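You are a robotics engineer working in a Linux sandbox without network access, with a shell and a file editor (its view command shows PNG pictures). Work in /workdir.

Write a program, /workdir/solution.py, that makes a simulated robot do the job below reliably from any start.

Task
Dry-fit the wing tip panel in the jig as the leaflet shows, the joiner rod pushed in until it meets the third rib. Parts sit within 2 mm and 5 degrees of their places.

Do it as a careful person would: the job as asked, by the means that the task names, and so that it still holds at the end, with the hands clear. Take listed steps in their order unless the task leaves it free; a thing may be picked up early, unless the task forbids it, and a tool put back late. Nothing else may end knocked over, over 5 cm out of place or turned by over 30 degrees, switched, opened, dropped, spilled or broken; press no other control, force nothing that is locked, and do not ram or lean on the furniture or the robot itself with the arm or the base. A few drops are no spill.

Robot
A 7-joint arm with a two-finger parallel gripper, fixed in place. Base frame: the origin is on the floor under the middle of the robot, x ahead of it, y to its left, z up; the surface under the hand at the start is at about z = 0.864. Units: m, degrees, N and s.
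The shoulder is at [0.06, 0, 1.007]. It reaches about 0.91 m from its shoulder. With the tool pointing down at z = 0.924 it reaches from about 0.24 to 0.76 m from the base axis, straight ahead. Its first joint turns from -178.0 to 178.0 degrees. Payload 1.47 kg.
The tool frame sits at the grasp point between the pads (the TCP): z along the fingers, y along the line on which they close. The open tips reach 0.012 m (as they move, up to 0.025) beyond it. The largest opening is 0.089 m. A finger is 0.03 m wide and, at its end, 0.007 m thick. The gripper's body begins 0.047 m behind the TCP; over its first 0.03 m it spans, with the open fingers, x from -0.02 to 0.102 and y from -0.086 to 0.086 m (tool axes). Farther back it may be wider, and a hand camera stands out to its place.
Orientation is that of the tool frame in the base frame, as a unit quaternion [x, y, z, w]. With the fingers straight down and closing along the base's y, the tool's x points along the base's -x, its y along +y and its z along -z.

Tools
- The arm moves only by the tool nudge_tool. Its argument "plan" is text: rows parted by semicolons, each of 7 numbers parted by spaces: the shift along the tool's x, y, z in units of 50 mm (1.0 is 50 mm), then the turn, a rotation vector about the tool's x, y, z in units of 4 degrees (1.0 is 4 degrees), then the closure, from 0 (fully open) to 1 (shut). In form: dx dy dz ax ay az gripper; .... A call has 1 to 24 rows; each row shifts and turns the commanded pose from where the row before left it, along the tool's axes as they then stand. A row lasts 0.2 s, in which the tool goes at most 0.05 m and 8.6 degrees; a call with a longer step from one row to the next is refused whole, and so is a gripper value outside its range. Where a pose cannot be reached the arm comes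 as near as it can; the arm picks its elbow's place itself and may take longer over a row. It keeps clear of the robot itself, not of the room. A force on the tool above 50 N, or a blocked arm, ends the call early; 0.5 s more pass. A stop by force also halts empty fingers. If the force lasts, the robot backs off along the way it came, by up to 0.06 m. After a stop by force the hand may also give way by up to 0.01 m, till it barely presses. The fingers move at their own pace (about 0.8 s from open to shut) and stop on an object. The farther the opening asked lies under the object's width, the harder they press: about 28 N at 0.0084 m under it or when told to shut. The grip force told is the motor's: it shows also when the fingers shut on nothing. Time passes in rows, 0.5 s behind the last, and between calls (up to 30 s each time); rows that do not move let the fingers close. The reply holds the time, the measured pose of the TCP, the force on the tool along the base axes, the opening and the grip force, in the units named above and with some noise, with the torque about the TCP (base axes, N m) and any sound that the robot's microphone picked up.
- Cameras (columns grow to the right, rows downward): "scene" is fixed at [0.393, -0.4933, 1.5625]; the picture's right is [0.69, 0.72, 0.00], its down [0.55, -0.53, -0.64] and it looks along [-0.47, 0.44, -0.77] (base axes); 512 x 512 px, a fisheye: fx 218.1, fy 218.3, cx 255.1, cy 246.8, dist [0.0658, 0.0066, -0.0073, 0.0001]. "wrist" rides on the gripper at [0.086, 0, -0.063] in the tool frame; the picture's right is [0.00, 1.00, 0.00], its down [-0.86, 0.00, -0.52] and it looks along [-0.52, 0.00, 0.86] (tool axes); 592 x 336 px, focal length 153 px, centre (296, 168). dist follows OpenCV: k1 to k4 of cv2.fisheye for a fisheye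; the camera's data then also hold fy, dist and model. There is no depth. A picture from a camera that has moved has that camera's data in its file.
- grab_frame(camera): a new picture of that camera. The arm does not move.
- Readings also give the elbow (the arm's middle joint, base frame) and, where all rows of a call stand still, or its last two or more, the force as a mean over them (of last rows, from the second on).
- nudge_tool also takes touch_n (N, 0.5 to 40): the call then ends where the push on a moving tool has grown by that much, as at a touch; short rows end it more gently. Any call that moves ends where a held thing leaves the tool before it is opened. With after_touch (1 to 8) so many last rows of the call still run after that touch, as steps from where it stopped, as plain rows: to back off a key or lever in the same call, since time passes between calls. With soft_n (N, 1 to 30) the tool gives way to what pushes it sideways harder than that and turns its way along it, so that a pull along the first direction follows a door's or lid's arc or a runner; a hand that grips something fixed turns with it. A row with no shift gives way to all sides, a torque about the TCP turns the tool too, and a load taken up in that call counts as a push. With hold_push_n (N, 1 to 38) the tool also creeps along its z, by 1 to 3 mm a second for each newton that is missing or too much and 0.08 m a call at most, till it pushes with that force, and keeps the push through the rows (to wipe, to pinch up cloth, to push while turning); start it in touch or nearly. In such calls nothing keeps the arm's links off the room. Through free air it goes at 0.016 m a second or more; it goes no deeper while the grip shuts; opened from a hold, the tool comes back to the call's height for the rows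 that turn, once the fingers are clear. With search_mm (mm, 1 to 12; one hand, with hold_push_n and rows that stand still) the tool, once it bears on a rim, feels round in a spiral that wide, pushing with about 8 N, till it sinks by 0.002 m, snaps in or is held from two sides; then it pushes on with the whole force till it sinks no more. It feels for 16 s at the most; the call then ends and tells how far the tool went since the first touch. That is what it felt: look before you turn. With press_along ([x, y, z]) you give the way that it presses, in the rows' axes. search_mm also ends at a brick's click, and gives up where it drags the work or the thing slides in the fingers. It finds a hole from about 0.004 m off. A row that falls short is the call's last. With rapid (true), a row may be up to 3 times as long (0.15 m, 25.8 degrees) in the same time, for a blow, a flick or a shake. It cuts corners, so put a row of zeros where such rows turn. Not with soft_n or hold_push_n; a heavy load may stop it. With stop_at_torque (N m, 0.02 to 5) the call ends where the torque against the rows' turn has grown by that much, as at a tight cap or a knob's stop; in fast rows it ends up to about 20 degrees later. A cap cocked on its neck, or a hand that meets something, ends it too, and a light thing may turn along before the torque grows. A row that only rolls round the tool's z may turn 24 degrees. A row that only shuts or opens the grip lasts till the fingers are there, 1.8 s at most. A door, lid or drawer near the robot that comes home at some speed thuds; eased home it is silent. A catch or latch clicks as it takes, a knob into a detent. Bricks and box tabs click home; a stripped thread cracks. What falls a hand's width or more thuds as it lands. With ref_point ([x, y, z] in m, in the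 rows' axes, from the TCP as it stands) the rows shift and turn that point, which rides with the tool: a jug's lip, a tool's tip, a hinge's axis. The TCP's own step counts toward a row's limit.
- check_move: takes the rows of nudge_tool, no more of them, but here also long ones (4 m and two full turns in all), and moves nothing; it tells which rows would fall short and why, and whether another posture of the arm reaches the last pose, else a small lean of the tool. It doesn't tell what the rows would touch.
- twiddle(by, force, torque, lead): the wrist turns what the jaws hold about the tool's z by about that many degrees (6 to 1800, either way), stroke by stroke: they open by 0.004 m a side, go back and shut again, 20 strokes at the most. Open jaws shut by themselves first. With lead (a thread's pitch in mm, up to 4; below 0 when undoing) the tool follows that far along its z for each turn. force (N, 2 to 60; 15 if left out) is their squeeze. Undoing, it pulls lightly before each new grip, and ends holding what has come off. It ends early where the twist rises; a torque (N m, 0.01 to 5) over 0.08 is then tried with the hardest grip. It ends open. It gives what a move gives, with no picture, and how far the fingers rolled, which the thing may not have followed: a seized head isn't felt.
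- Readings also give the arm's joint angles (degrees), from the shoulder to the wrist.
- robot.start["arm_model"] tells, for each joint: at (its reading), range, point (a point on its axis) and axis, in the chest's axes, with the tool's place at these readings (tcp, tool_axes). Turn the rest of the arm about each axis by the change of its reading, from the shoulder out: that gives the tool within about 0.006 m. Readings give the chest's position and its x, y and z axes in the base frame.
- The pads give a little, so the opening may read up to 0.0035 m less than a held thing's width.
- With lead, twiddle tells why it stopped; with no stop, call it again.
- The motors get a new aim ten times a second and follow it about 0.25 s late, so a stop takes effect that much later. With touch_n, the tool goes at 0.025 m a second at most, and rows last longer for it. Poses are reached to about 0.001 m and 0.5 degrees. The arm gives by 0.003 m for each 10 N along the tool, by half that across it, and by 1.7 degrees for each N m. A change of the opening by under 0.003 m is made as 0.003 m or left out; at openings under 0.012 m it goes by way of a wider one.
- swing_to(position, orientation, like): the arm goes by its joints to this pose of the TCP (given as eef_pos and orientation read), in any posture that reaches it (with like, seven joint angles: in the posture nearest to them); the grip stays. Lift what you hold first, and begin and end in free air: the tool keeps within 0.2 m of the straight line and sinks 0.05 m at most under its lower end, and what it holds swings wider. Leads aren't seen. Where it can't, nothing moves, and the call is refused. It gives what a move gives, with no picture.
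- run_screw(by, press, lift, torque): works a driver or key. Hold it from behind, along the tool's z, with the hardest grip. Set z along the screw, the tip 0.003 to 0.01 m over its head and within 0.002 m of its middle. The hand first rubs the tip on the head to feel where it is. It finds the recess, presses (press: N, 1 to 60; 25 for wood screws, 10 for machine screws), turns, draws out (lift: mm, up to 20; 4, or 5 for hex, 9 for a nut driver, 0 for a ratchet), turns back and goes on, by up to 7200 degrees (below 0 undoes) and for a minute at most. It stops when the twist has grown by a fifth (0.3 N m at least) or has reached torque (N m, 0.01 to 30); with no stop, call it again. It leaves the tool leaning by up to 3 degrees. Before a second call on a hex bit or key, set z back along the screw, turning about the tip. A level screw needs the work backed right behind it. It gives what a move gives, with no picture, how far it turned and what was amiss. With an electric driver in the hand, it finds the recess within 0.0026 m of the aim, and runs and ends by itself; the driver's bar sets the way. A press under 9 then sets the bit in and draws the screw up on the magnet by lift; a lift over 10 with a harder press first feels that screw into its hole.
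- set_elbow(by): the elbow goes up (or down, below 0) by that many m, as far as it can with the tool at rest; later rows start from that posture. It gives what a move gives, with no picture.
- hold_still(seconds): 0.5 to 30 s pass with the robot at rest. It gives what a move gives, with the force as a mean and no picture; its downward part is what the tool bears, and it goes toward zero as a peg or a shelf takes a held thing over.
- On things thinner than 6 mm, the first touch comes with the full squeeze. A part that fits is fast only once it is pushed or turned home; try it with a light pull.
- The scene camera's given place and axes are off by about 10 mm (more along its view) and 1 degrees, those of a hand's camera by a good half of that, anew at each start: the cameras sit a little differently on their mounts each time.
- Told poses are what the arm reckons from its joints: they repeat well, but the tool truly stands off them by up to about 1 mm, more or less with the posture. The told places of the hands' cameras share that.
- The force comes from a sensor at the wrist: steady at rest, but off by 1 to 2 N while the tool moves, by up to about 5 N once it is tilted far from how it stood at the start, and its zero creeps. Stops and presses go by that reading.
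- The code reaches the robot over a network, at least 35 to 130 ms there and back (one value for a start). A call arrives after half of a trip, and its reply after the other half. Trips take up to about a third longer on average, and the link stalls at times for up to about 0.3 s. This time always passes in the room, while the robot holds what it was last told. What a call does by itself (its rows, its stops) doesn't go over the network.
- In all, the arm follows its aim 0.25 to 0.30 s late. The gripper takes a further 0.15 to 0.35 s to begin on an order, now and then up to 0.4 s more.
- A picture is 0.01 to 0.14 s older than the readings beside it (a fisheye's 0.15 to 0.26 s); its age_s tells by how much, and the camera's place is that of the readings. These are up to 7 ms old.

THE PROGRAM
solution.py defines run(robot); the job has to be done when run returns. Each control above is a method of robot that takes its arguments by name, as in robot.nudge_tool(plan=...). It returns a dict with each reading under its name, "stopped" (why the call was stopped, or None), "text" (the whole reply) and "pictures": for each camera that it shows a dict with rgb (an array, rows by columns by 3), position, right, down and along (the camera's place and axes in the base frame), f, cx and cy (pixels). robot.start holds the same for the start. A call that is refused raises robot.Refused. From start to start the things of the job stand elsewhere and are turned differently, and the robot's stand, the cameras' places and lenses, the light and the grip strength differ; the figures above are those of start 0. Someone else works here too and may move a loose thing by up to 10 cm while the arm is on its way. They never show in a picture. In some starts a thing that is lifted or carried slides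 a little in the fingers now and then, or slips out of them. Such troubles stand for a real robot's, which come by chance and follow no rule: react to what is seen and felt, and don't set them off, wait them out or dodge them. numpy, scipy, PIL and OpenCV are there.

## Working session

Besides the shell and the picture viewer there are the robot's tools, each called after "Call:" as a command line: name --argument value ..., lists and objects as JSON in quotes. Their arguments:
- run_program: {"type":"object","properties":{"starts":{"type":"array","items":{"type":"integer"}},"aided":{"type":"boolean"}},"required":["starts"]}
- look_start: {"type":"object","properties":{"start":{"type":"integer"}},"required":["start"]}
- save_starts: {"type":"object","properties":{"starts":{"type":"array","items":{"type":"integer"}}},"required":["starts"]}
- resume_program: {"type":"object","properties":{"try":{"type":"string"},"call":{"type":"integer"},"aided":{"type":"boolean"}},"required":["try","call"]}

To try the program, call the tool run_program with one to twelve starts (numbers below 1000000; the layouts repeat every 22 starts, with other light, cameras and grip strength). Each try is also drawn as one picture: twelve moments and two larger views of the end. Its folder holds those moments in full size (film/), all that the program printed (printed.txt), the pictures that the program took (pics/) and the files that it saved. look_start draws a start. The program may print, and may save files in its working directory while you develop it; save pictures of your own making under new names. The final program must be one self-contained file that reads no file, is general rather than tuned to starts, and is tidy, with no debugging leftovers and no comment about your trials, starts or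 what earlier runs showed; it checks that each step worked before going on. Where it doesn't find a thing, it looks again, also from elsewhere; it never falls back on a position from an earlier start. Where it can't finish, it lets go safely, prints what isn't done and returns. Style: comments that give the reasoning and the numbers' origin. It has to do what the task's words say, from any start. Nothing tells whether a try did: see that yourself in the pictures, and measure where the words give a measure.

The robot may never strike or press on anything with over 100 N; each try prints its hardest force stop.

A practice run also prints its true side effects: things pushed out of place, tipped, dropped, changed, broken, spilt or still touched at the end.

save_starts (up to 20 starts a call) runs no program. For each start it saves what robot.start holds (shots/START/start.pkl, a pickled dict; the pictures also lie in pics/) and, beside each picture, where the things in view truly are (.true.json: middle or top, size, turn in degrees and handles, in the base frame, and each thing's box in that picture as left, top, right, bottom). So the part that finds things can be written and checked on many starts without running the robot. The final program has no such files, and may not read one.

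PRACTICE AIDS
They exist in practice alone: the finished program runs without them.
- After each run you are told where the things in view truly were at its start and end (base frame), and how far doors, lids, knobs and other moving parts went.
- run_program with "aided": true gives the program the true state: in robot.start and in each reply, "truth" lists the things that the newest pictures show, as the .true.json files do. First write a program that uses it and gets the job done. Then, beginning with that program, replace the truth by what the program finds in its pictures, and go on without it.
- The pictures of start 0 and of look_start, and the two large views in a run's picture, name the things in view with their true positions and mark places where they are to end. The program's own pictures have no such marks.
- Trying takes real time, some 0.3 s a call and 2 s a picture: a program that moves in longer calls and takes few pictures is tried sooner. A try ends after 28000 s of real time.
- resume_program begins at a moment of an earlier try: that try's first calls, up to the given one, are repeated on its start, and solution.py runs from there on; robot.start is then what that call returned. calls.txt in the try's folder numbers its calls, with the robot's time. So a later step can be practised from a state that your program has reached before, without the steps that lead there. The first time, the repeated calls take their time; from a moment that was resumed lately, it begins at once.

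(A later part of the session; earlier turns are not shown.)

```bash
cd /workdir; cat src/30_vision.py src/40_arm.py
```

```text
# ---------------------------------------------------------------- seeing

# The hand's frame stands upright between the fingertips, with x toward the camera.
# Nearly shut, the tips reach 25 mm beyond the tool frame, which points down.
TOOL = frame(z=25, roll=180)


def tip_height(opening):
    """How far the fingertips stand over the hand's origin; the fingers swing on an arc."""
    return np.interp(opening, [0, 8, 13, 27, 36, 60, 89], [0.8, -0.1, -0.3, -0.1, 0.5, 4.5, 12.8])


def hand_shape(opening):
    """Fingers, links and palm, with a margin: what the hand hides from its own camera."""
    inner, tip = opening / 2 - 1, tip_height(opening) - 1.5
    side = [(inner, tip), (inner + 10, tip), (inner + 11, tip + 15), (inner + 17, tip + 20),
            (inner + 22, tip + 40), (95, 66), (95, 90), (inner, 90)]
    return [Prism([(sign * y, z) for y, z in side], 0, -17, 17) for sign in (1, -1)] + [box(-25, 25, -95, 95, 66, 120)]


def ramp(values, low, high):
    return np.clip((values - low) / (high - low), 0, 1)


def sample(image, pixels, method=cv2.INTER_LINEAR):
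    pixels = np.clip(pixels, -10, 2000).astype(np.float32)
    return cv2.remap(image, pixels[..., 0], pixels[..., 1], method, borderMode=cv2.BORDER_REPLICATE)


class Camera:
    """The wrist camera's lens, and its place on the hand as told at first and as measured later."""

    def __init__(self, picture, hand):
        self.told = self.mount = inv(hand) @ self.told_pose(picture)
        self.focal = picture["f"]
        self.centre = np.array([picture["cx"], picture["cy"]]) - 0.5     # pixel middles count from 0

    @staticmethod
    def told_pose(picture):
        pose = np.eye(4)
        axes = np.column_stack([picture["right"], picture["down"], picture["along"]])
        pose[:3, :3] = Rotation.from_matrix(axes).as_matrix()
        pose[:3, 3] = 1000 * np.array(picture["position"])
        return pose


class View:
    """One wrist picture and the pose of the hand that took it."""

    def __init__(self, camera, picture, hand, opening):
        self.camera, self.hand = camera, hand.copy()
        # The camera's axes are told with one more decimal than the tool's quaternion.
        self.hand[:3, :3] = (Camera.told_pose(picture) @ inv(camera.told))[:3, :3]
        self.image = picture["rgb"].astype(np.float32) / 255
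        # The lens blurs the light itself, so only in linear values do edges keep their place.
        self.light = self.image ** 2.2
        self.gripper = Body(hand_shape(opening), self.hand)
        self.known = np.zeros(self.image.shape[:2], np.float32)

    @property
    def eye(self):
        return self.hand @ self.camera.mount

    def pixels(self, points):
        local = carry(inv(self.eye), points)
        return local[..., :2] / np.maximum(local[..., 2:], 1e-3) * self.camera.focal + self.camera.centre

    def shows(self, points, bodies=()):
        """Which points lie inside the picture, with neither the hand nor these bodies in the way."""
        pixels = self.pixels(points)
        shown = np.all((pixels > 4) & (pixels < np.array(self.image.shape[1::-1]) - 5), axis=1)
        for body in (self.gripper, *bodies):
            left = np.flatnonzero(shown)
            back = inv(body.pose)
            starts = carry(back, points[left])
            ways = carry(back, self.eye[:3, 3]) - starts
            ways /= norm(ways, axis=1, keepdims=True)
            for prism in body.shape:
                shown[left[prism.blocks(starts + 0.3 * ways, ways)]] = False
        return shown

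    def outline(self, pose, parts, others=(), spacing=2.5):
        """Points on the edges that should show of the parts (bodies within the frame at pose),
        in that frame, and the edges' normals in the picture."""
        edges = []
        for part in parts:
            own = np.vstack([prism.edges for prism in part.shape]) @ part.pose[:3, :3].T
            own[:, :2] += part.pose[:3, 3]
            edges.append(own)
        edges = np.vstack(edges)
        ends = self.pixels(carry(pose, edges[:, :2]))
        counts = np.clip(norm(ends[:, 1] - ends[:, 0], axis=1) / spacing, 0.6, 150).round().astype(int)
        edges = np.repeat(edges, counts, axis=0)
        share = np.concatenate([(np.arange(count) + 0.5) / count for count in counts])
        along = edges[:, 1] - edges[:, 0]
        points = edges[:, 0] + share[:, None] * along
        facing = np.einsum("nij,nj->ni", edges[:, 2:], carry(inv(pose), self.eye[:3, 3]) - points) > 0
        sharp = np.sum(edges[:, 2] * edges[:, 3], axis=1) < 0.6
        keep = np.flatnonzero((facing[:, 0] != facing[:, 1]) | (facing[:, 0] & sharp))
        keep = keep[self.shows(carry(pose, points[keep]), [*placed(pose, parts), *others])]
        points, along = points[keep], along[keep]
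        run = self.pixels(carry(pose, points + 0.01 * along)) - self.pixels(carry(pose, points))
        return points, run[:, ::-1] * [-1, 1] / (norm(run, axis=1, keepdims=True) + 1e-12)

    def nearest_edges(self, pixels, normals, reach):
        """How far along each normal the nearest good edge lies (px), and a weight for it."""
        steps = np.arange(-reach - 1, reach + 1.01, 0.25)
        line = pixels[:, None] + steps[:, None] * normals[:, None]
        aside = (normals[:, ::-1] * [-1, 1])[:, None]
        profile = sum(sample(self.light, line + shift * aside, cv2.INTER_CUBIC) for shift in (-0.8, 0, 0.8)) / 3
        # Contrast counts relative to the brightness, since the arm's shadow is deep.
        bright = np.abs(profile).mean(axis=(1, 2))[:, None] + 1e-3
        contrast = norm(profile[:, 4:] - profile[:, :-4], axis=2) / (bright + 0.2 * np.sqrt(bright))
        before, peak, after, steps = contrast[:, :-2], contrast[:, 1:-1], contrast[:, 2:], steps[3:-3]
        merit = peak * ((peak >= before) & (peak > after)) * np.exp(-(steps / reach) ** 2)
        best = np.arange(len(pixels)), merit.argmax(axis=1)
        bend = np.minimum(before[best] - 2 * peak[best] + after[best], -1e-9)
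        offsets = steps[best[1]] + np.clip(0.125 * (before[best] - after[best]) / bend, -0.25, 0.25)
        return offsets, ramp(peak[best], 0.1, 0.4) * (merit[best] > 0)

    @cached_property
    def gradients(self):
        smooth = cv2.GaussianBlur(self.image, (0, 0), 0.6)
        scale = cv2.blur(self.image.mean(axis=2), (5, 5))[..., None] + 0.2
        return [cv2.Sobel(smooth, -1, *way, scale=1 / 8) / scale for way in ((1, 0), (0, 1))]

    def edge_strength(self, pixels, normals):
        """0 to 1: how clearly an edge with that normal runs through each pixel. What is overlooked counts as faint."""
        dx, dy = (sample(gradient, pixels) for gradient in self.gradients)
        nx, ny = normals.astype(np.float32).T[..., None]
        clear = np.maximum(norm(dx * nx + dy * ny, axis=-1) - norm(dy * nx - dx * ny, axis=-1), 0)
        return np.where(sample(self.known, pixels) > 0.5, 0.1, clear / (clear + 0.12))

    def overlook(self, bodies):
        """Takes the hand and the edges of these bodies out of edge_strength, so that only what is new counts."""
        rows, columns = np.indices(self.known.shape)
        rays = np.c_[(np.c_[columns.ravel(), rows.ravel()] - self.camera.centre) / self.camera.focal, np.ones(rows.size)]
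        self.known = 1 - self.shows(carry(self.eye, 300 * rays)).reshape(rows.shape).astype(np.float32)
        for pixel in self.pixels(self.outline(np.eye(4), bodies, spacing=1)[0]):
            cv2.circle(self.known, (16 * pixel).astype(int).tolist(), 16, 1, -1, shift=4)


def slopes(function, count):
    """The function's value at zero and its derivatives there, on a last axis."""
    value = function(np.zeros(count))
    return value, np.stack([(function(step) - value) / 0.01 for step in 0.01 * np.eye(count)], axis=-1)


def robust_step(residuals, jacobian, weights, scale, sigma, prior):
    """One weighted least squares step that outliers hardly pull on. The unknowns stand at
    prior and are held to zero with the spreads in sigma."""
    hold = 1 / np.maximum(sigma, 1e-4) ** 2
    step = np.zeros(len(hold))
    for _ in range(6):
        # An edge point is good to about 0.4 px, as neighbours share their errors.
        trust = weights / (1 + ((residuals - jacobian @ step) / scale) ** 2) / 0.4 ** 2
        matrix = jacobian.T @ (trust[:, None] * jacobian) + np.diag(hold)
        step = np.linalg.solve(matrix, jacobian.T @ (trust * residuals) - hold * prior)
    return step


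Fit = namedtuple("Fit", "pose support")


def fit(views, pose, parts, sigma, others=(), reaches=(2, 1.5, 1.25)):
    """Moves a group of parts till their edges lie on those in the views. Sigma tells how far the
    pose may be off in its own axes; support is the share of the edges that were found."""
    guess, support = pose, 0.0
    for reach in reaches:
        found = []
        for view in views:
            points, normals = view.outline(pose, parts, others)
            if len(points):
                pixels, jacobian = slopes(lambda six: view.pixels(carry(pose @ twist(six), points)), 6)
                found.append((*view.nearest_edges(pixels, normals, reach), np.einsum("ni,nij->nj", normals, jacobian)))
        if sum(len(entry[0]) for entry in found) < 8:
            return Fit(guess, 0.0)
        offsets, weights, jacobian = map(np.concatenate, zip(*found))
        step = robust_step(offsets, jacobian, weights, reach / 3, sigma, untwist(inv(guess) @ pose))
        pose = pose @ twist(step)
        support = np.mean((np.abs(offsets - jacobian @ step) < 0.7) & (weights > 0.2))
    return Fit(pose, support)


def comb(views, pose, parts, spans, steps, others=(), most=350, pieces=1):
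    """Tries every pose on a grid round the given one, spans to either side in its own six axes, with at most
    so many edge points a view. Gives the pose whose edges lie best on the pictures', and how well they do.
    Over several pieces of the outline that is a geometric mean, which one strong edge cannot carry."""
    axes = [np.arange(-np.ceil(span / step), np.ceil(span / step) + 1) * step
            for span, step in zip(spans, np.broadcast_to(steps, 6))]
    grid = np.stack(np.meshgrid(*axes), axis=-1).reshape(-1, 6)
    scores = np.zeros(len(grid))
    for view in views:
        points, normals = view.outline(pose, parts, others)
        if len(points) < 8:
            continue
        every = len(points) // most + 1
        points, normals = points[::every], normals[::every]
        for some in np.array_split(np.arange(len(grid)), len(grid) // 1500 + 1):
            turned = points @ Rotation.from_rotvec(grid[some, 3:], degrees=True).as_matrix().transpose(0, 2, 1)
            strength = view.edge_strength(view.pixels(carry(pose, turned + grid[some, None, :3])), normals)
            logs = [np.log(piece.mean(axis=1) + 0.02) for piece in np.array_split(strength, pieces, axis=1)]
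            scores[some] += np.exp(np.mean(logs, axis=0)) / len(views)
    return (pose @ twist(grid[scores.argmax()]) if scores.any() else pose), scores.max()


def seek(views, near, shape, known):
    """Finds a long thing that lies anyhow within 100 mm and 60 degrees of the level frame near, and up to 36 mm over it.
    The first view tells along which lines it may lie, the others how high and how steeply. Gives pose and score."""
    core, (length, width, height) = core_of(shape), size_of(shape)
    step = np.degrees(3 / length)                        # the turn that moves its ends by 1.5 mm
    # What is higher than wide may have fallen over, and what is thin besides may lean on something.
    rolls, tilt = ((0, 90, -90, 45, -45), 24) if height > 3 * width else ((0, 90, -90) if height > width else (0,), 0)
    lines, found = [], []
    for roll, aside, yaw in product(rolls, (-70, 0, 70), range(-52, 53, 15)):
        lying = [Body(shape, frame(roll=roll) @ inv(core))]
        start = near @ frame(0, aside, 18 + (width if roll else height) / 2, yaw)
        lines.append((*comb(views[:1], start, lying, (36, 35, 0, 0, 0, 7.5), (12, 1.5, 1, 1, 1, step), most=64, pieces=8), lying))
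    for pose, _, lying in sorted(lines, key=lambda line: -line[1])[:10]:
        for spans, steps, most in (((0, 7.5, 18, 0, 12 * step, 3 * step), (1, 1.5, 2, 1, 1.5 * step, step), 48),
                                   ((70, 1, 0, 0, 0, 0), 1, 200),
                                   ((2, 2, 1, tilt, step, step), (1, 1, 1, 8, step, step), 120)):
            pose, _ = comb(views, pose, lying, spans, steps, most=most, pieces=8)
        pose = fit(views, pose, lying, (2, 1, 1, tilt / 4, 0.5, 0.5), known, reaches=(2, 2, 1.5, 1.25)).pose
        found.append((pose @ lying[0].pose, comb(views, pose, lying, np.zeros(6), 1, pieces=8)[1]))
    DEBUG[:] = found  #D
    return max(found, key=lambda find: find[1])


class Map:
    """What a view shows of a level plane, as if seen from straight above."""
    CELL = 2.5

    def __init__(self, view, middle, radius):
        self.middle = np.array(middle, float)
        ticks = np.arange(-int(radius / self.CELL), int(radius / self.CELL) + 1) * self.CELL
        self.points = self.middle + np.stack(np.meshgrid(ticks, ticks, [0.0]), axis=-1)[:, :, 0]
        self.shown = view.shows(self.points.reshape(-1, 3)).reshape(len(ticks), -1)
        self.rgb = sample(cv2.GaussianBlur(view.image, (0, 0), 0.5), view.pixels(self.points))

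    def patches(self, likeness, length, width, count=3):
        """The best places for a rectangle that is alike inside and unlike round its rim, as
        (contrast, pose), with the pose's x along the length."""
        likeness = (likeness * self.shown).astype(np.float32)
        size, hub = likeness.shape, (len(likeness) // 2,) * 2
        inner = np.array([int(length / self.CELL) | 1, int(width / self.CELL) | 1])
        outer = inner + 10
        best, heading = np.full(size, -1.0), np.zeros(size)
        for yaw in range(0, 180, 3):
            turn = cv2.getRotationMatrix2D(hub, yaw, 1)
            turned = cv2.warpAffine(likeness, turn, size)
            inside, around = (cv2.boxFilter(turned, -1, cells.tolist(), normalize=False, borderType=cv2.BORDER_CONSTANT)
                              for cells in (inner, outer))
            contrast = inside / inner.prod() - (around - inside) / (outer.prod() - inner.prod())
            contrast = cv2.warpAffine(contrast, turn, size, flags=cv2.INTER_LINEAR | cv2.WARP_INVERSE_MAP)
            heading[contrast > best] = yaw
            best = np.maximum(best, contrast)
        found = []
        for _ in range(count):
            cell = np.unravel_index(best.argmax(), size)
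            found.append((best[cell], frame(*self.points[cell], heading[cell])))
            best[norm(self.points - self.points[cell], axis=2) < 0.6 * length] = -1
        return found


def blueness(rgb):
    """Blue over red: about 0.35 for the bench, 0.6 for balsa, 1 for paper and 1.3 for the stands."""
    return rgb[..., 2] / (rgb[..., 0] + 0.01)


def paper_white(rgb):
    return ramp(blueness(rgb), 0.72, 0.85) * ramp(rgb.min(axis=-1), 0.3, 0.5)


def stand_blue(rgb):
    """Grey-blue, with the gaps filled where ribs or sticks lie on it."""
    blue = cv2.blur(ramp(blueness(rgb), 1.0, 1.15) * ramp(rgb[..., 2], 0.12, 0.2), (2, 2))
    return cv2.morphologyEx(blue, cv2.MORPH_CLOSE, cv2.getStructuringElement(cv2.MORPH_ELLIPSE, (13, 13)))


def balsa_pale(rgb):
    return ramp(blueness(rgb), 0.42, 0.6) * ramp(-blueness(rgb), -0.9, -0.78) * ramp(rgb[..., 0], 0.2, 0.5)


def calibrate(camera, views, seen, height):
    """Measures the camera's mount from views of the jig with the hand turned different
    ways. Seen holds the jig's pose as each view has it, height is the plan's as the fingertips
    felt it. Gives the jig's pose."""
    marks = []
    for view, pose in zip(views, seen):
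        points, normals = view.outline(pose, alone(JIG))
        pixels = view.pixels(carry(pose, points))
        offsets, weights = view.nearest_edges(pixels, normals, 1.25)
        marks.append((points, normals, pixels + offsets[:, None] * normals, weights))
    mount, jig = camera.mount, level(seen[-1], height)

    def places(unknowns):
        camera.mount = mount @ twist(unknowns[:6])
        result = []
        for view, (points, normals, found, _), slip in zip(views, marks, unknowns[12:].reshape(-1, 6)):
            pose = view.hand @ twist(slip) @ inv(view.hand) @ jig @ twist(unknowns[6:12])
            result.append(np.sum((view.pixels(carry(pose, points)) - found) * normals, axis=1))
        return np.concatenate(result)

    # The mount is off by some 6 mm and 0.6 degrees, and the arm by about 0.4 mm in each posture.
    sigma = np.r_[[8] * 3, [1] * 3, 20, 20, 0.15, 0.2, 0.2, 5, np.tile([0.4] * 3 + [0.12] * 3, len(views))]
    weights, unknowns = np.concatenate([mark[3] for mark in marks]), np.zeros(len(sigma))
    for scale in (30, 3, 0.5, 0.4):
        misses, jacobian = slopes(lambda change: places(unknowns + change), len(sigma))
        unknowns = unknowns + robust_step(-misses, jacobian, weights, scale, sigma, unknowns)
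    if np.median(np.abs(places(unknowns))) > 0.5:
        raise Trouble("the views of the jig do not agree")
    return jig @ twist(unknowns[6:12])


# ---------------------------------------------------------------- moving

SHOULDER = np.array([60.0, 0.0])
FULL_OPENING = 88.8


def bearing(pose):
    """The direction from the shoulder to a pose."""
    x, y = pose[:2, 3] - SHOULDER
    return np.degrees(np.arctan2(y, x))


def wrist_turn(pose):
    """The hand's heading against the arm's; the last joint follows it, and ends at 175 degrees."""
    return wrap(angles(pose)[0] - bearing(pose))


def unwound(hand):
    """The same grip, turned the way round that leaves the wrist most room."""
    return min((hand, hand @ frame(yaw=180)), key=lambda hand: abs(wrist_turn(hand)))


def spare_reach(pose):
    """What is left of the arm's length. By the arm model, the wrist lies 272 mm behind the fingertips
    and 76 mm nearer the shoulder, and upper arm and forearm make 649 mm."""
    up = pose[:3, 2]
    out = pose[:3, 3] + 272 * up - [*SHOULDER, 1007]
    across = out - (out @ up) * up
    return 649 - norm(out - 76 * across / norm(across))


def leaning(pose, swivel=None, least=0):
    """The pose, tilted back as far as it takes to reach it: about the y axis of the swivel frame,
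    or else about the fingertips and straight toward the robot."""
    swivel = frame(*pose[:3, 3], bearing(pose)) if swivel is None else swivel
    for lean in range(least, 36):
        tilted = swivel @ frame(pitch=-lean) @ inv(swivel) @ pose
        if spare_reach(tilted) > 12:
            break
    return tilted


def above(pose, height):
    return frame(z=height) @ pose


class Arm:
    """Moves the hand frame. Rows count from the commanded pose, so that is kept as the aim."""

    def __init__(self, robot):
        self.robot = robot
        self.closure = 0.0
        self.hold(None)
        self.note(robot.start)
        self.aim = self.pose
        self.camera = Camera(robot.start["pictures"]["wrist"], self.pose)

    def note(self, reply):
        tool = np.eye(4)
        tool[:3, :3] = Rotation.from_quat(reply["orientation"]).as_matrix()
        tool[:3, 3] = 1000 * np.array(reply["eef_pos"])
        self.pose = tool @ inv(TOOL)
        self.opening = 1000 * reply["grip_width"]
        self.force = np.array(reply["contact_force"], float)
        self.torque = np.array(reply["torque"], float)
        self.reply = reply

    def fits(self, width):
        """Whether the fingers have shut on that width. The pads give by up to 0.6 mm, and the ribs differ by as much."""
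        return self.closure == 1 and abs(self.opening - width) < 1.5

    def hold(self, part, held=None):
        """From now on the fingers are watched. Held is the part's pose in the hand."""
        self.part, self.held, self.width = part, held, self.opening if part else None

    def check_hold(self):
        if self.part and not self.fits(self.width):
            # A part that has only turned between the pads stops them again; empty fingers run shut.
            part, held = self.part, self.held
            self.hold(None)
            self.grip(0)
            if self.fits(0):
                raise Dropped(part, self.pose @ held)
            self.hold(part, held)

    def look(self):
        picture = self.robot.grab_frame(camera="wrist")["pictures"]["wrist"]
        return View(self.camera, picture, self.pose, self.opening)

    def way_to(self, goal, stride):
        """Poses along the straight line. The wrist turns the way round that avoids its stop, and the
        lean is carried over apart from that turn, so that it keeps pointing at the robot."""
        start, end = (np.r_[pose[:3, 3], untwist(pose @ inv(level(pose)))[3:], angles(pose)[0]] for pose in (self.aim, goal))
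        end[6] = start[6] + wrap(bearing(goal) - bearing(self.aim)) + wrist_turn(goal) - wrist_turn(self.aim)
        count = int(max(norm(end[:3] - start[:3]) / stride, norm(end[3:] - start[3:]) / 8)) + 1
        return [twist(step[:6]) @ frame(yaw=step[6]) for step in np.linspace(start, end, count + 1)[1:]]

    def plan(self, poses):
        rows = []
        for before, after in zip([self.aim, *poses], poses):
            row = untwist(inv(before @ TOOL) @ after @ TOOL) / [50, 50, 50, 4, 4, 4]
            rows.append(" ".join(f"{value:.5f}" for value in (*row, self.closure)))
        return "; ".join(rows)

    def follow(self, poses, **options):
        """Runs through the poses, one row each. Tells why the robot stopped early, if it did."""
        for first in range(0, len(poses), 24):
            some = poses[first:first + 24]
            self.note(self.robot.nudge_tool(plan=self.plan(some), **options))
            if self.reply["stopped"]:
                # After a stop the commanded pose lies on the rows' line, as far along as the hand got.
                line = (before @ twist(share * untwist(inv(before) @ after))
                        for before, after in zip([self.aim, *some], some) for share in np.linspace(-0.5, 1, 25))
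                self.aim = min(line, key=lambda pose: norm(untwist(inv(pose) @ self.pose)))
                break
            self.aim = some[-1]
        self.check_hold()
        return self.reply["stopped"]

    def go(self, goal, stride=40):
        """A move through free air. What it misses by tells how far the aim had drifted."""
        for _ in range(2):
            stopped = self.follow(self.way_to(goal, stride))
            miss = untwist(inv(goal) @ self.pose)
            if not stopped and norm(miss[:3]) < 2.5 and norm(miss[3:]) < 1.5:
                return
            if stopped:
                break
            self.square_up()
        raise Trouble(f"the arm did not get through ({stopped or 'out of reach'})")

    def swing(self, goal, like=None):
        """A move by the joints, as a rule into the posture with the elbow up and the wrist unwound."""
        tool = goal @ TOOL
        like = like or [bearing(goal), 10, 0, 90, 0, 80, -wrist_turn(goal)]
        self.note(self.robot.swing_to(position=(tool[:3, 3] / 1000).tolist(), like=[float(angle) for angle in like],
                                      orientation=Rotation.from_matrix(tool[:3, :3]).as_quat().tolist()))
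        self.aim = self.pose if self.reply["stopped"] else goal
        self.check_hold()

    def square_up(self):
        """Each touch leaves some doubt about the commanded pose. A swing on the spot sets it anew."""
        self.swing(self.pose, self.reply["joint angles"])

    def rise(self, z, stride=40):
        if self.aim[2, 3] < z - 0.5:
            self.go(leaning(above(self.aim, z - self.aim[2, 3])), stride)

    def travel(self, goal, clear):
        """Up to a clear height, across and down; the way up is saved if the hand is over the goal already."""
        if norm((goal - self.aim)[:2, 3]) > 12 or norm(untwist(inv(goal) @ self.aim)[3:]) > 5:
            self.rise(clear)
        self.go(leaning(above(goal, max(min(clear, self.aim[2, 3]) - goal[2, 3], 0))))
        if self.aim[2, 3] > goal[2, 3] + 0.5 and self.feel(goal, 6, 20):
            raise Trouble("the hand met something on its way down")

    def feel(self, goal, force, stride=5):
        """Moves till the push has grown by that force; tells whether it met something."""
        return bool(self.follow(self.way_to(goal, stride), touch_n=force))

    def touch(self, goal, force, stride=3):
        """As feel, for a measurement: noise may stop the hand in the air, but hardly twice in one place."""
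        for _ in range(8):
            before = self.pose
            if not self.feel(goal, force, stride):
                return False
            if norm((self.pose - before)[:3, 3]) < 1:
                return True
        return False

    def set_opening(self, opening):
        self.closure = float(np.clip(1 - opening / FULL_OPENING, 0, 1))

    def grip(self, opening):
        """Works the fingers with the arm at rest."""
        self.set_opening(opening)
        self.follow([self.aim] * 3)
```

```bash
cd /workdir; cat src/50_job.py src/70_run.py src/90_debug.py
```

```text
# ---------------------------------------------------------------- the job

class Job:
    def __init__(self, robot):
        self.arm = Arm(robot)
        self.first_view = View(self.arm.camera, robot.start["pictures"]["wrist"], self.arm.pose, self.arm.opening)
        self.jig = None
        self.bench = BENCH_Z
        self.white = None                # the plan's colour in this camera
        self.stands = {}                 # the stands' poses as last seen, by name
        self.waiting = list(PARTS)       # parts that are still on their stands
        self.fitted = []                 # bodies in the jig's frame

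    def jig_candidates(self):
        """White patches of the plan's size, from where the arm starts and then from all round."""
        arm, view = self.arm, self.first_view
        for turn in (0, 0, 50, -100, 150, -200):
            if view is None:
                arm.swing(frame(*SHOULDER, BENCH_Z + 300, bearing(self.first_view.hand) + turn) @ frame(400))
                view = arm.look()
            plane = Map(view, [*SHOULDER, BENCH_Z + BOARD], 900)
            for contrast, pose in plane.patches(paper_white(plane.rgb), 330, 190, count=2):
                if contrast > 0.35 and norm(pose[:2, 3] - SHOULDER) < 750:
                    yield pose
            view = None

    def find_jig(self):
        arm = self.arm
        for rough in self.jig_candidates():
            arm.swing(frame(*rough[:2, 3], rough[2, 3] + 200, bearing(rough)) @ frame(-50))
            view = arm.look()
            plane = Map(view, rough[:3, 3], 330)
            rough = plane.patches(paper_white(plane.rgb), 330, 190)[0][1]
            # The blocks on the plan tell the root end from the tip.
            seen = max((self.spot_jig(view, rough @ frame(yaw=yaw), 3) for yaw in (0, 180)), key=lambda f: f.support)
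            if seen.support > 0.55:
                return view, seen.pose
        raise Trouble("the jig is nowhere to be seen")

    def spot_jig(self, view, rough, turn):
        """Till it is measured, the camera may stand up to 15 mm off its told place, so the search is wide."""
        pose, _ = comb([view], rough, alone(JIG), (24, 24, 15, 0, 0, turn), (2, 2, 3, 1, 1, 1.5))
        return fit([view], pose, alone(JIG), (5, 5, 5, 1, 1, 1), reaches=(3, 2, 1.5, 1.25))

    def survey(self):
        """Finds the jig, feels its height and measures the camera on it."""
        arm = self.arm
        view, rough = self.find_jig()
        views, seen = [view], [rough]
        rough = level(rough, BENCH_Z + BOARD)
        arm.set_opening(0)
        # Turning the hand shows where the camera stands, and moving it along the jig which way it faces.
        for x, y, z, yaw in ((0, -10, 70, 0), (-90, -20, 70, 90), (0, -10, 70, 180), (110, -20, 70, 90), (50, 0, 25, 90)):
            arm.go(leaning(rough @ frame(x, y, z, yaw)))
            view = arm.look()
            found = self.spot_jig(view, seen[-1], 1)
            print('   jig', six(inv(seen[-1]) @ found.pose), found.support)  #D
            if found.support > 0.5:
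                views.append(view)
                seen.append(found.pose)
        if len(views) < 5:
            raise Trouble("the jig was lost from sight")
        if not arm.touch(rough @ frame(50, 0, -12, 90), 1.5):
            raise Trouble("the fingertips did not meet the plan")
        height = arm.pose[2, 3] + tip_height(arm.opening)
        self.jig = level(calibrate(arm.camera, views, seen, height))
        print('   survey', six(self.jig), untwist(inv(arm.camera.told) @ arm.camera.mount))  #D
        self.bench = height - BOARD
        self.white = np.median(Map(views[0], self.jig[:3, 3], 60).rgb, axis=(0, 1))
        arm.rise(height + 60)
        arm.square_up()

    # ------------------------------------------------------------ finding the parts

    def load(self, stand):
        """A stand with the parts that are still on it."""
        bodies = [Body(part.shape, part.stored) for part in self.waiting if part.stand is stand]
        return bodies + (alone(stand.shape) if stand.shape else [])

    def spot(self, view, stand):
        """The poses at which a view seems to show that stand, the best first."""
        plane = Map(view, [*view.eye[:2, 3], self.bench + stand.height], 350)
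        likeness = (stand_blue if stand.shape else balsa_pale)(plane.rgb / self.white)
        known = [(self.jig, (330, 190))] + [(self.stands[other.name], other.extent) for other in STANDS
                                            if other is not stand and other.name in self.stands]
        for pose, extent in known:
            likeness *= np.any(np.abs(carry(inv(pose), plane.points)[..., :2]) > np.divide(extent, 2), axis=-1)
        found = []
        for contrast, patch in plane.patches(likeness, *stand.patch):
            for yaw in stand.yaws if contrast > 0.12 else ():
                rough = level(patch, self.bench) @ frame(yaw=yaw)
                pose, _ = comb([view], rough, self.load(stand), (36, 30, 0, 0, 0, 12), 2)
                found.append(fit([view], pose, self.load(stand), (4, 4, 0.3, 0.1, 0.1, 3), reaches=(3, 2, 1.5, 1.25)))
        return [seen.pose for seen in sorted(found, key=lambda seen: -seen.support) if seen.support > 0.68]

    def sightings(self, stand):
        """Where a stand may be: where it was seen last, then whatever shows from places round the jig."""
        arm = self.arm
        spots = [self.jig @ frame(x, y) for x, y in
                 ((0, -190), (270, -90), (-270, -130), (-330, -20), (-150, -220), (150, -220), (250, 40), (-430, -130))]
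        if stand.name in self.stands:
            yield self.stands[stand.name]
            spots.insert(0, self.stands.pop(stand.name))
        for spot in spots:
            arm.set_opening(FULL_OPENING)
            arm.travel(leaning(frame(*spot[:2, 3], self.bench + 170, bearing(spot)) @ frame(-50)), self.bench + CLEAR)
            yield from self.spot(arm.look(), stand)[:2]

    def grip_on(self, part, pose):
        """The hand's pose on a part. The rod is taken by its nearer end. The tip block may lie any way
        round and far off; it is then taken low, with the camera outward, to be set down again nearer."""
        if part is JOINER_ROD:
            return leaning(max((pose @ frame(yaw=yaw) @ part.grip for yaw in (0, 180)), key=spare_reach))
        grip = pose @ part.grip
        if part is BLOCK and (spare_reach(grip) < 12 or abs(wrist_turn(grip)) > 150):
            grip = unwound(pose @ frame(0, -10, 14, 90))
        return leaning(grip)

    def which_way(self, rough):
        """Seen along its length the block looks much the same from either end, so it is looked at from the side."""
        arm = self.arm
        arm.set_opening(0)
        arm.travel(leaning(unwound(above(rough, CLEAR))), self.bench + CLEAR)
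        view, block = arm.look(), alone(TIP_BLOCK)
        ways = (comb([view], rough @ turn, block, (9, 12, 0, 0, 0, 4), 1.5)[0] for turn in (frame(), frame(0, -7, 0, 180)))
        return max((fit([view], way, block, (3, 3, 1, 0.2, 0.2, 2)) for way in ways), key=lambda seen: seen.support)

    def visit(self, part):
        """Brings the hand over a part's place on its stand. Gives the view from there and the stand's pose in it."""
        arm, load = self.arm, self.load(part.stand)
        for rough in self.sightings(part.stand):
            if part is BLOCK:
                seen = self.which_way(rough)
                print('   flips', seen.support)  #D
                if seen.support < 0.55:
                    continue
                rough = level(seen.pose, rough[2, 3])
            arm.set_opening(part.width + part.play)
            arm.travel(leaning(above(self.grip_on(part, rough @ part.stored), 45)), self.bench + CLEAR)
            view = arm.look()
            # The search spans more than the 28 mm from slot to slot, by which the holder is easily mistaken.
            pose, _ = comb([view], rough, load, (36, 8, 0, 0, 0, 3), 1)
            stand = fit([view], pose, load, (3, 3, 1, 0.2, 0.2, 1))
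            print(part.name, 'stand', six(inv(rough) @ stand.pose), stand.support)  #D
            if stand.support > 0.6:
                self.stands[part.stand.name] = level(stand.pose, rough[2, 3])
                return view, stand.pose
        raise Trouble(f"the {part.stand.name} is nowhere to be seen")

    def in_place(self, views, part, stand):
        """A part as it lies in its place on a stand. It has little play there, except along its length."""
        core = core_of(part.shape)
        body = [Body(part.shape, inv(core))]
        others = placed(stand, [body for body in self.load(part.stand) if body.pose is not part.stored])
        pose, _ = comb(views, stand @ part.stored @ core, body, (10, 1, 0, 0, 0, 0), 0.5, others)
        seen = fit(views, pose, body, (1, 1, 0.3, 0.2, 0.3, 0.5), others)
        print('   part', six(inv(stand @ part.stored @ core) @ seen.pose), seen.support)  #D
        return Fit(level(seen.pose @ inv(core)), seen.support)

    def sort_ribs(self):
        """The ribs in the order of their stations: the two bored ones, which are dark, come first."""
        view, holder = self.visit(HELD_RIBS[1])
        # Green over red on a rib's back is 0.7 for the dark plywood and 0.8 for balsa, in light or shade.
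        back = np.linspace([0, 30, 19], [0, 60, 10.2], 20)
        colours = [np.median(sample(view.image, view.pixels(carry(holder @ rib.stored, back))[None])[0], axis=0) / self.white
                   for rib in HELD_RIBS]
        order = np.argsort([green / red for red, green, _ in colours])
        return [HELD_RIBS[slot] for slot in (*sorted(order[:2]), *sorted(order[2:]))]

    # ------------------------------------------------------------ taking and letting go

    def close_on(self, grip, opening, beyond=0):
        """Comes down to a grip with the fingers that far apart, and shuts them unless something is in the way."""
        arm = self.arm
        arm.set_opening(opening)
        arm.travel(leaning(above(grip, 28)), self.bench + CLEAR)
        if not arm.feel(above(grip, -beyond), 3) or arm.pose[2, 3] < grip[2, 3] + 2 + beyond:
            arm.grip(0)
        print('   grip', arm.opening, arm.force, six(inv(grip) @ arm.pose))  #D

    def lift(self, part, held):
        arm = self.arm
        arm.hold(part, held)
        arm.go(leaning(above(arm.aim, 25)), 8)
        arm.rise(self.bench + CLEAR)

    def take(self, part, pose):
        """Takes a part that lies at that pose and lifts it clear. Tells whether the fingers got it."""
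        arm = self.arm
        grip = self.grip_on(part, pose)
        if part is JOINER_ROD and (inv(pose) @ grip)[0, 3] > 0:
            pose = pose @ frame(yaw=180)
        self.close_on(grip, part.width + part.play)
        if not arm.fits(part.width):
            self.release(part.width + part.play)
            return False
        # The jaws centre the part and square it; its place along and between them stays as it lay.
        hold = inv(pose) @ arm.pose
        square = frame(yaw=90 * round(angles(hold)[0] / 90))
        hold = inv(square) @ hold
        self.waiting = [other for other in self.waiting if other is not part]
        self.lift(part, inv(square @ frame(hold[0, 3], 0, hold[2, 3], pitch=angles(hold)[1])))
        return True

    def pick(self, part):
        """Fetches a part from its stand. If it is not seen there, or the fingers miss it, it is searched for."""
        for attempt in range(4):
            try:
                view, stand = self.visit(part)
            except Trouble:
                if part is BLOCK:
                    raise
                # The stand may not have been recognised because the part is gone from it.
                self.waiting = [other for other in self.waiting if other is not part]
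                view, stand = self.visit(part)
            seen = self.in_place([view], part, stand)
            if self.take(part, seen.pose if seen.support > 0.4 and attempt % 2 == 0 else self.recover(part, seen.pose)):
                return
        raise Trouble(f"the fingers did not get hold of the {part.name}")

    def release(self, opening):
        self.arm.hold(None)
        self.arm.grip(opening)
        self.withdraw()

    def withdraw(self):
        arm = self.arm
        arm.follow(arm.way_to(above(arm.aim, 25), 10))
        arm.square_up()
        arm.rise(self.bench + CLEAR)


def is_home(proud):
    """Seated parts read from 1.7 mm low to 0.3 mm high, and what rides on something reads 3 mm or more."""
    return -3 < min(proud) and max(proud) < 1.5


# A step of the leaflet: the part, its place in the jig, how it is put in, and the marks at which it is pressed.
# A mark is a point on the part's top and the ways to rub it there.
Step = namedtuple("Step", "part place put marks")


def both_ends(y, z, *moves):
    return [((x, y, z), moves) for x in (-100, 100)]


def leaflet(job):
    """The steps in their order. Which rib goes where is told when their turn comes."""
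    yield Step(MAIN_SPAR, frame(0, SPAR_Y), Job.put_spar, both_ends(-39.5, 17.4, 2 * ALONG))
    yield Step(EDGE, frame(0, 72.2), Job.put_edge, both_ends(75, 3.7, 2.5 * ACROSS, 2.5 * ALONG))
    for rib, x in zip(job.sort_ribs(), STATIONS):
        yield Step(rib, frame(x, RIB_Y), Job.put_rib, [((x, 45, 11.7), [1.5 * ALONG, 2.5 * ALONG]), ((x, -28, 26.9), [ACROSS])])
    yield Step(BLOCK, frame(137.3, RIB_Y), Job.put_block,
               [((145, -28, 26.9), [2 * ALONG, 2 * ROUND, 2 * ACROSS]), ((145, 45, 11.7), [1.5 * ALONG])])
    yield Step(NOSE, frame(-10.5, -74, 13.5), Job.put_stick, both_ends(-78, 15.6, 2 * ACROSS, 2 * ALONG))
    yield Step(CAP, frame(-10.5, SPAR_Y, 21), Job.put_stick, both_ends(-40, 26.6, 2 * ACROSS, 2 * ALONG))
    yield Step(JOINER_ROD, frame(STATIONS[2] - 1.5 - 65, *BORE), Job.put_rod, [])


def run(robot):
    job, done = Job(robot), []
    try:
        job.survey()
        for step in leaflet(job):
            job.install(step)
            done.append(step)
        # Feeding the rod may have lifted the root end, so what lies there is pressed down once more.
        for step in done[1:4] + done[-3:-1]:
            if not is_home([job.press(*step.marks[0])]):
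                raise Trouble(f"the {step.part.name} has come out of its place")
        print("The panel is dry-fitted, with the joiner rod against the third rib.")
    except (Trouble, robot.Refused) as trouble:
        left = [part.name for part in PARTS if not any(step.part is part for step in done)]
        print(f"Not done: {trouble}. Not fitted: {', '.join(left) or 'nothing'}.")
        try:
            job.let_go()
        except (Trouble, robot.Refused) as trouble:
            print(f"The hand could not be brought clear: {trouble}.")


# ---------------------------------------------------------------- debug
import pickle, os, time, traceback, builtins, random
np.set_printoptions(precision=2, suppress=True, linewidth=200)
LOG = dict(views=[], calls=[], searches=[])
def six(p): return np.r_[p[:3, 3], angles(p)]
_look = Arm.look
def look(self):
    got = {}; grab = self.robot.grab_frame
    class R:
        def grab_frame(s, **k): got.update(grab(**k)); return got
    robot, self.robot = self.robot, R()
    try: v = _look(self)
    finally: self.robot = robot
    c = self.camera
    LOG['views'].append(dict(hand=v.hand, opening=self.opening, mount=c.mount, focal=c.focal, centre=c.centre, told=c.told, call=len(LOG['calls']), truth=got.get('truth'), t=got.get('t')))
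    v.number = len(LOG['views']) - 1
    return v
Arm.look = look
_note = Arm.note
def note(self, reply):
    _note(self, reply)
    LOG['calls'].append({k: reply.get(k) for k in ('t', 'eef_pos', 'orientation', 'contact_force', 'torque', 'grip_width', 'grasp_force', 'joint angles', 'stopped', 'text', 'truth')})
Arm.note = note
def dump(): pickle.dump(LOG, open('log.pkl', 'wb'))
def state(job):
    return dict(jig=job.jig, bench=job.bench, white=job.white, stands=dict(job.stands), waiting=[p.name for p in job.waiting],
              fitted=[([p.name for p in PARTS if p.shape is b.shape][0], b.pose) for b in job.fitted], mount=job.arm.camera.mount, told=job.arm.camera.told,
              focal=job.arm.camera.focal, centre=job.arm.camera.centre, aim=job.arm.aim, closure=job.arm.closure, extra=getattr(job, 'extra', None))
def keep(job, name):
    pickle.dump(state(job), open(f'state_{name}.pkl', 'wb')); print('KEEP', name, 't', job.arm.reply['t'])
def restore(robot, path):
    st = pickle.load(open('/workdir/runs/' + path, 'rb')); job = Job.__new__(Job); arm = job.arm = Arm.__new__(Arm)
    arm.robot = robot; arm.hold(None); arm.closure = st['closure']; arm.note(robot.start); arm.aim = st['aim']
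    c = arm.camera = Camera.__new__(Camera); c.mount, c.told, c.focal, c.centre = st['mount'], st['told'], st['focal'], st['centre']
    job.jig, job.bench, job.white, job.stands, job.extra = st['jig'], st['bench'], st['white'], st['stands'], st['extra']
    job.waiting = [p for p in PARTS if p.name in st['waiting']]
    job.fitted = [Body([p.shape for p in PARTS if p.name == n][0], pose) for n, pose in st['fitted']]
    arm.square_up(); return job
def quiet():
    out = open('notes.txt', 'w')
    def say(*a): builtins.print(*[round(float(x), 2) if isinstance(x, (float, np.floating)) else x for x in a], file=out, flush=True)
    globals()['print'] = say
_sort = Job.sort_ribs
def sort_ribs(job):
    if not getattr(job, 'extra', None): job.extra = [p.name for p in _sort(job)]; print(job.extra)
    return [[p for p in PARTS if p.name == n][0] for n in job.extra]
Job.sort_ribs = sort_ribs
_over = Job.look_over
def look_over(job, line):
    LOG['searches'].append(dict(state(job), line=line, first=len(LOG['views']))); print('  look over', six(inv(job.jig) @ line), 't', job.arm.reply['t'], 'search', len(LOG['searches']) - 1)
    return _over(job, line)
Job.look_over = look_over
NAMES = 'spar edge rib1 rib2 rib3 rib4 rib5 rib6 block nose cap rod'.split()
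```

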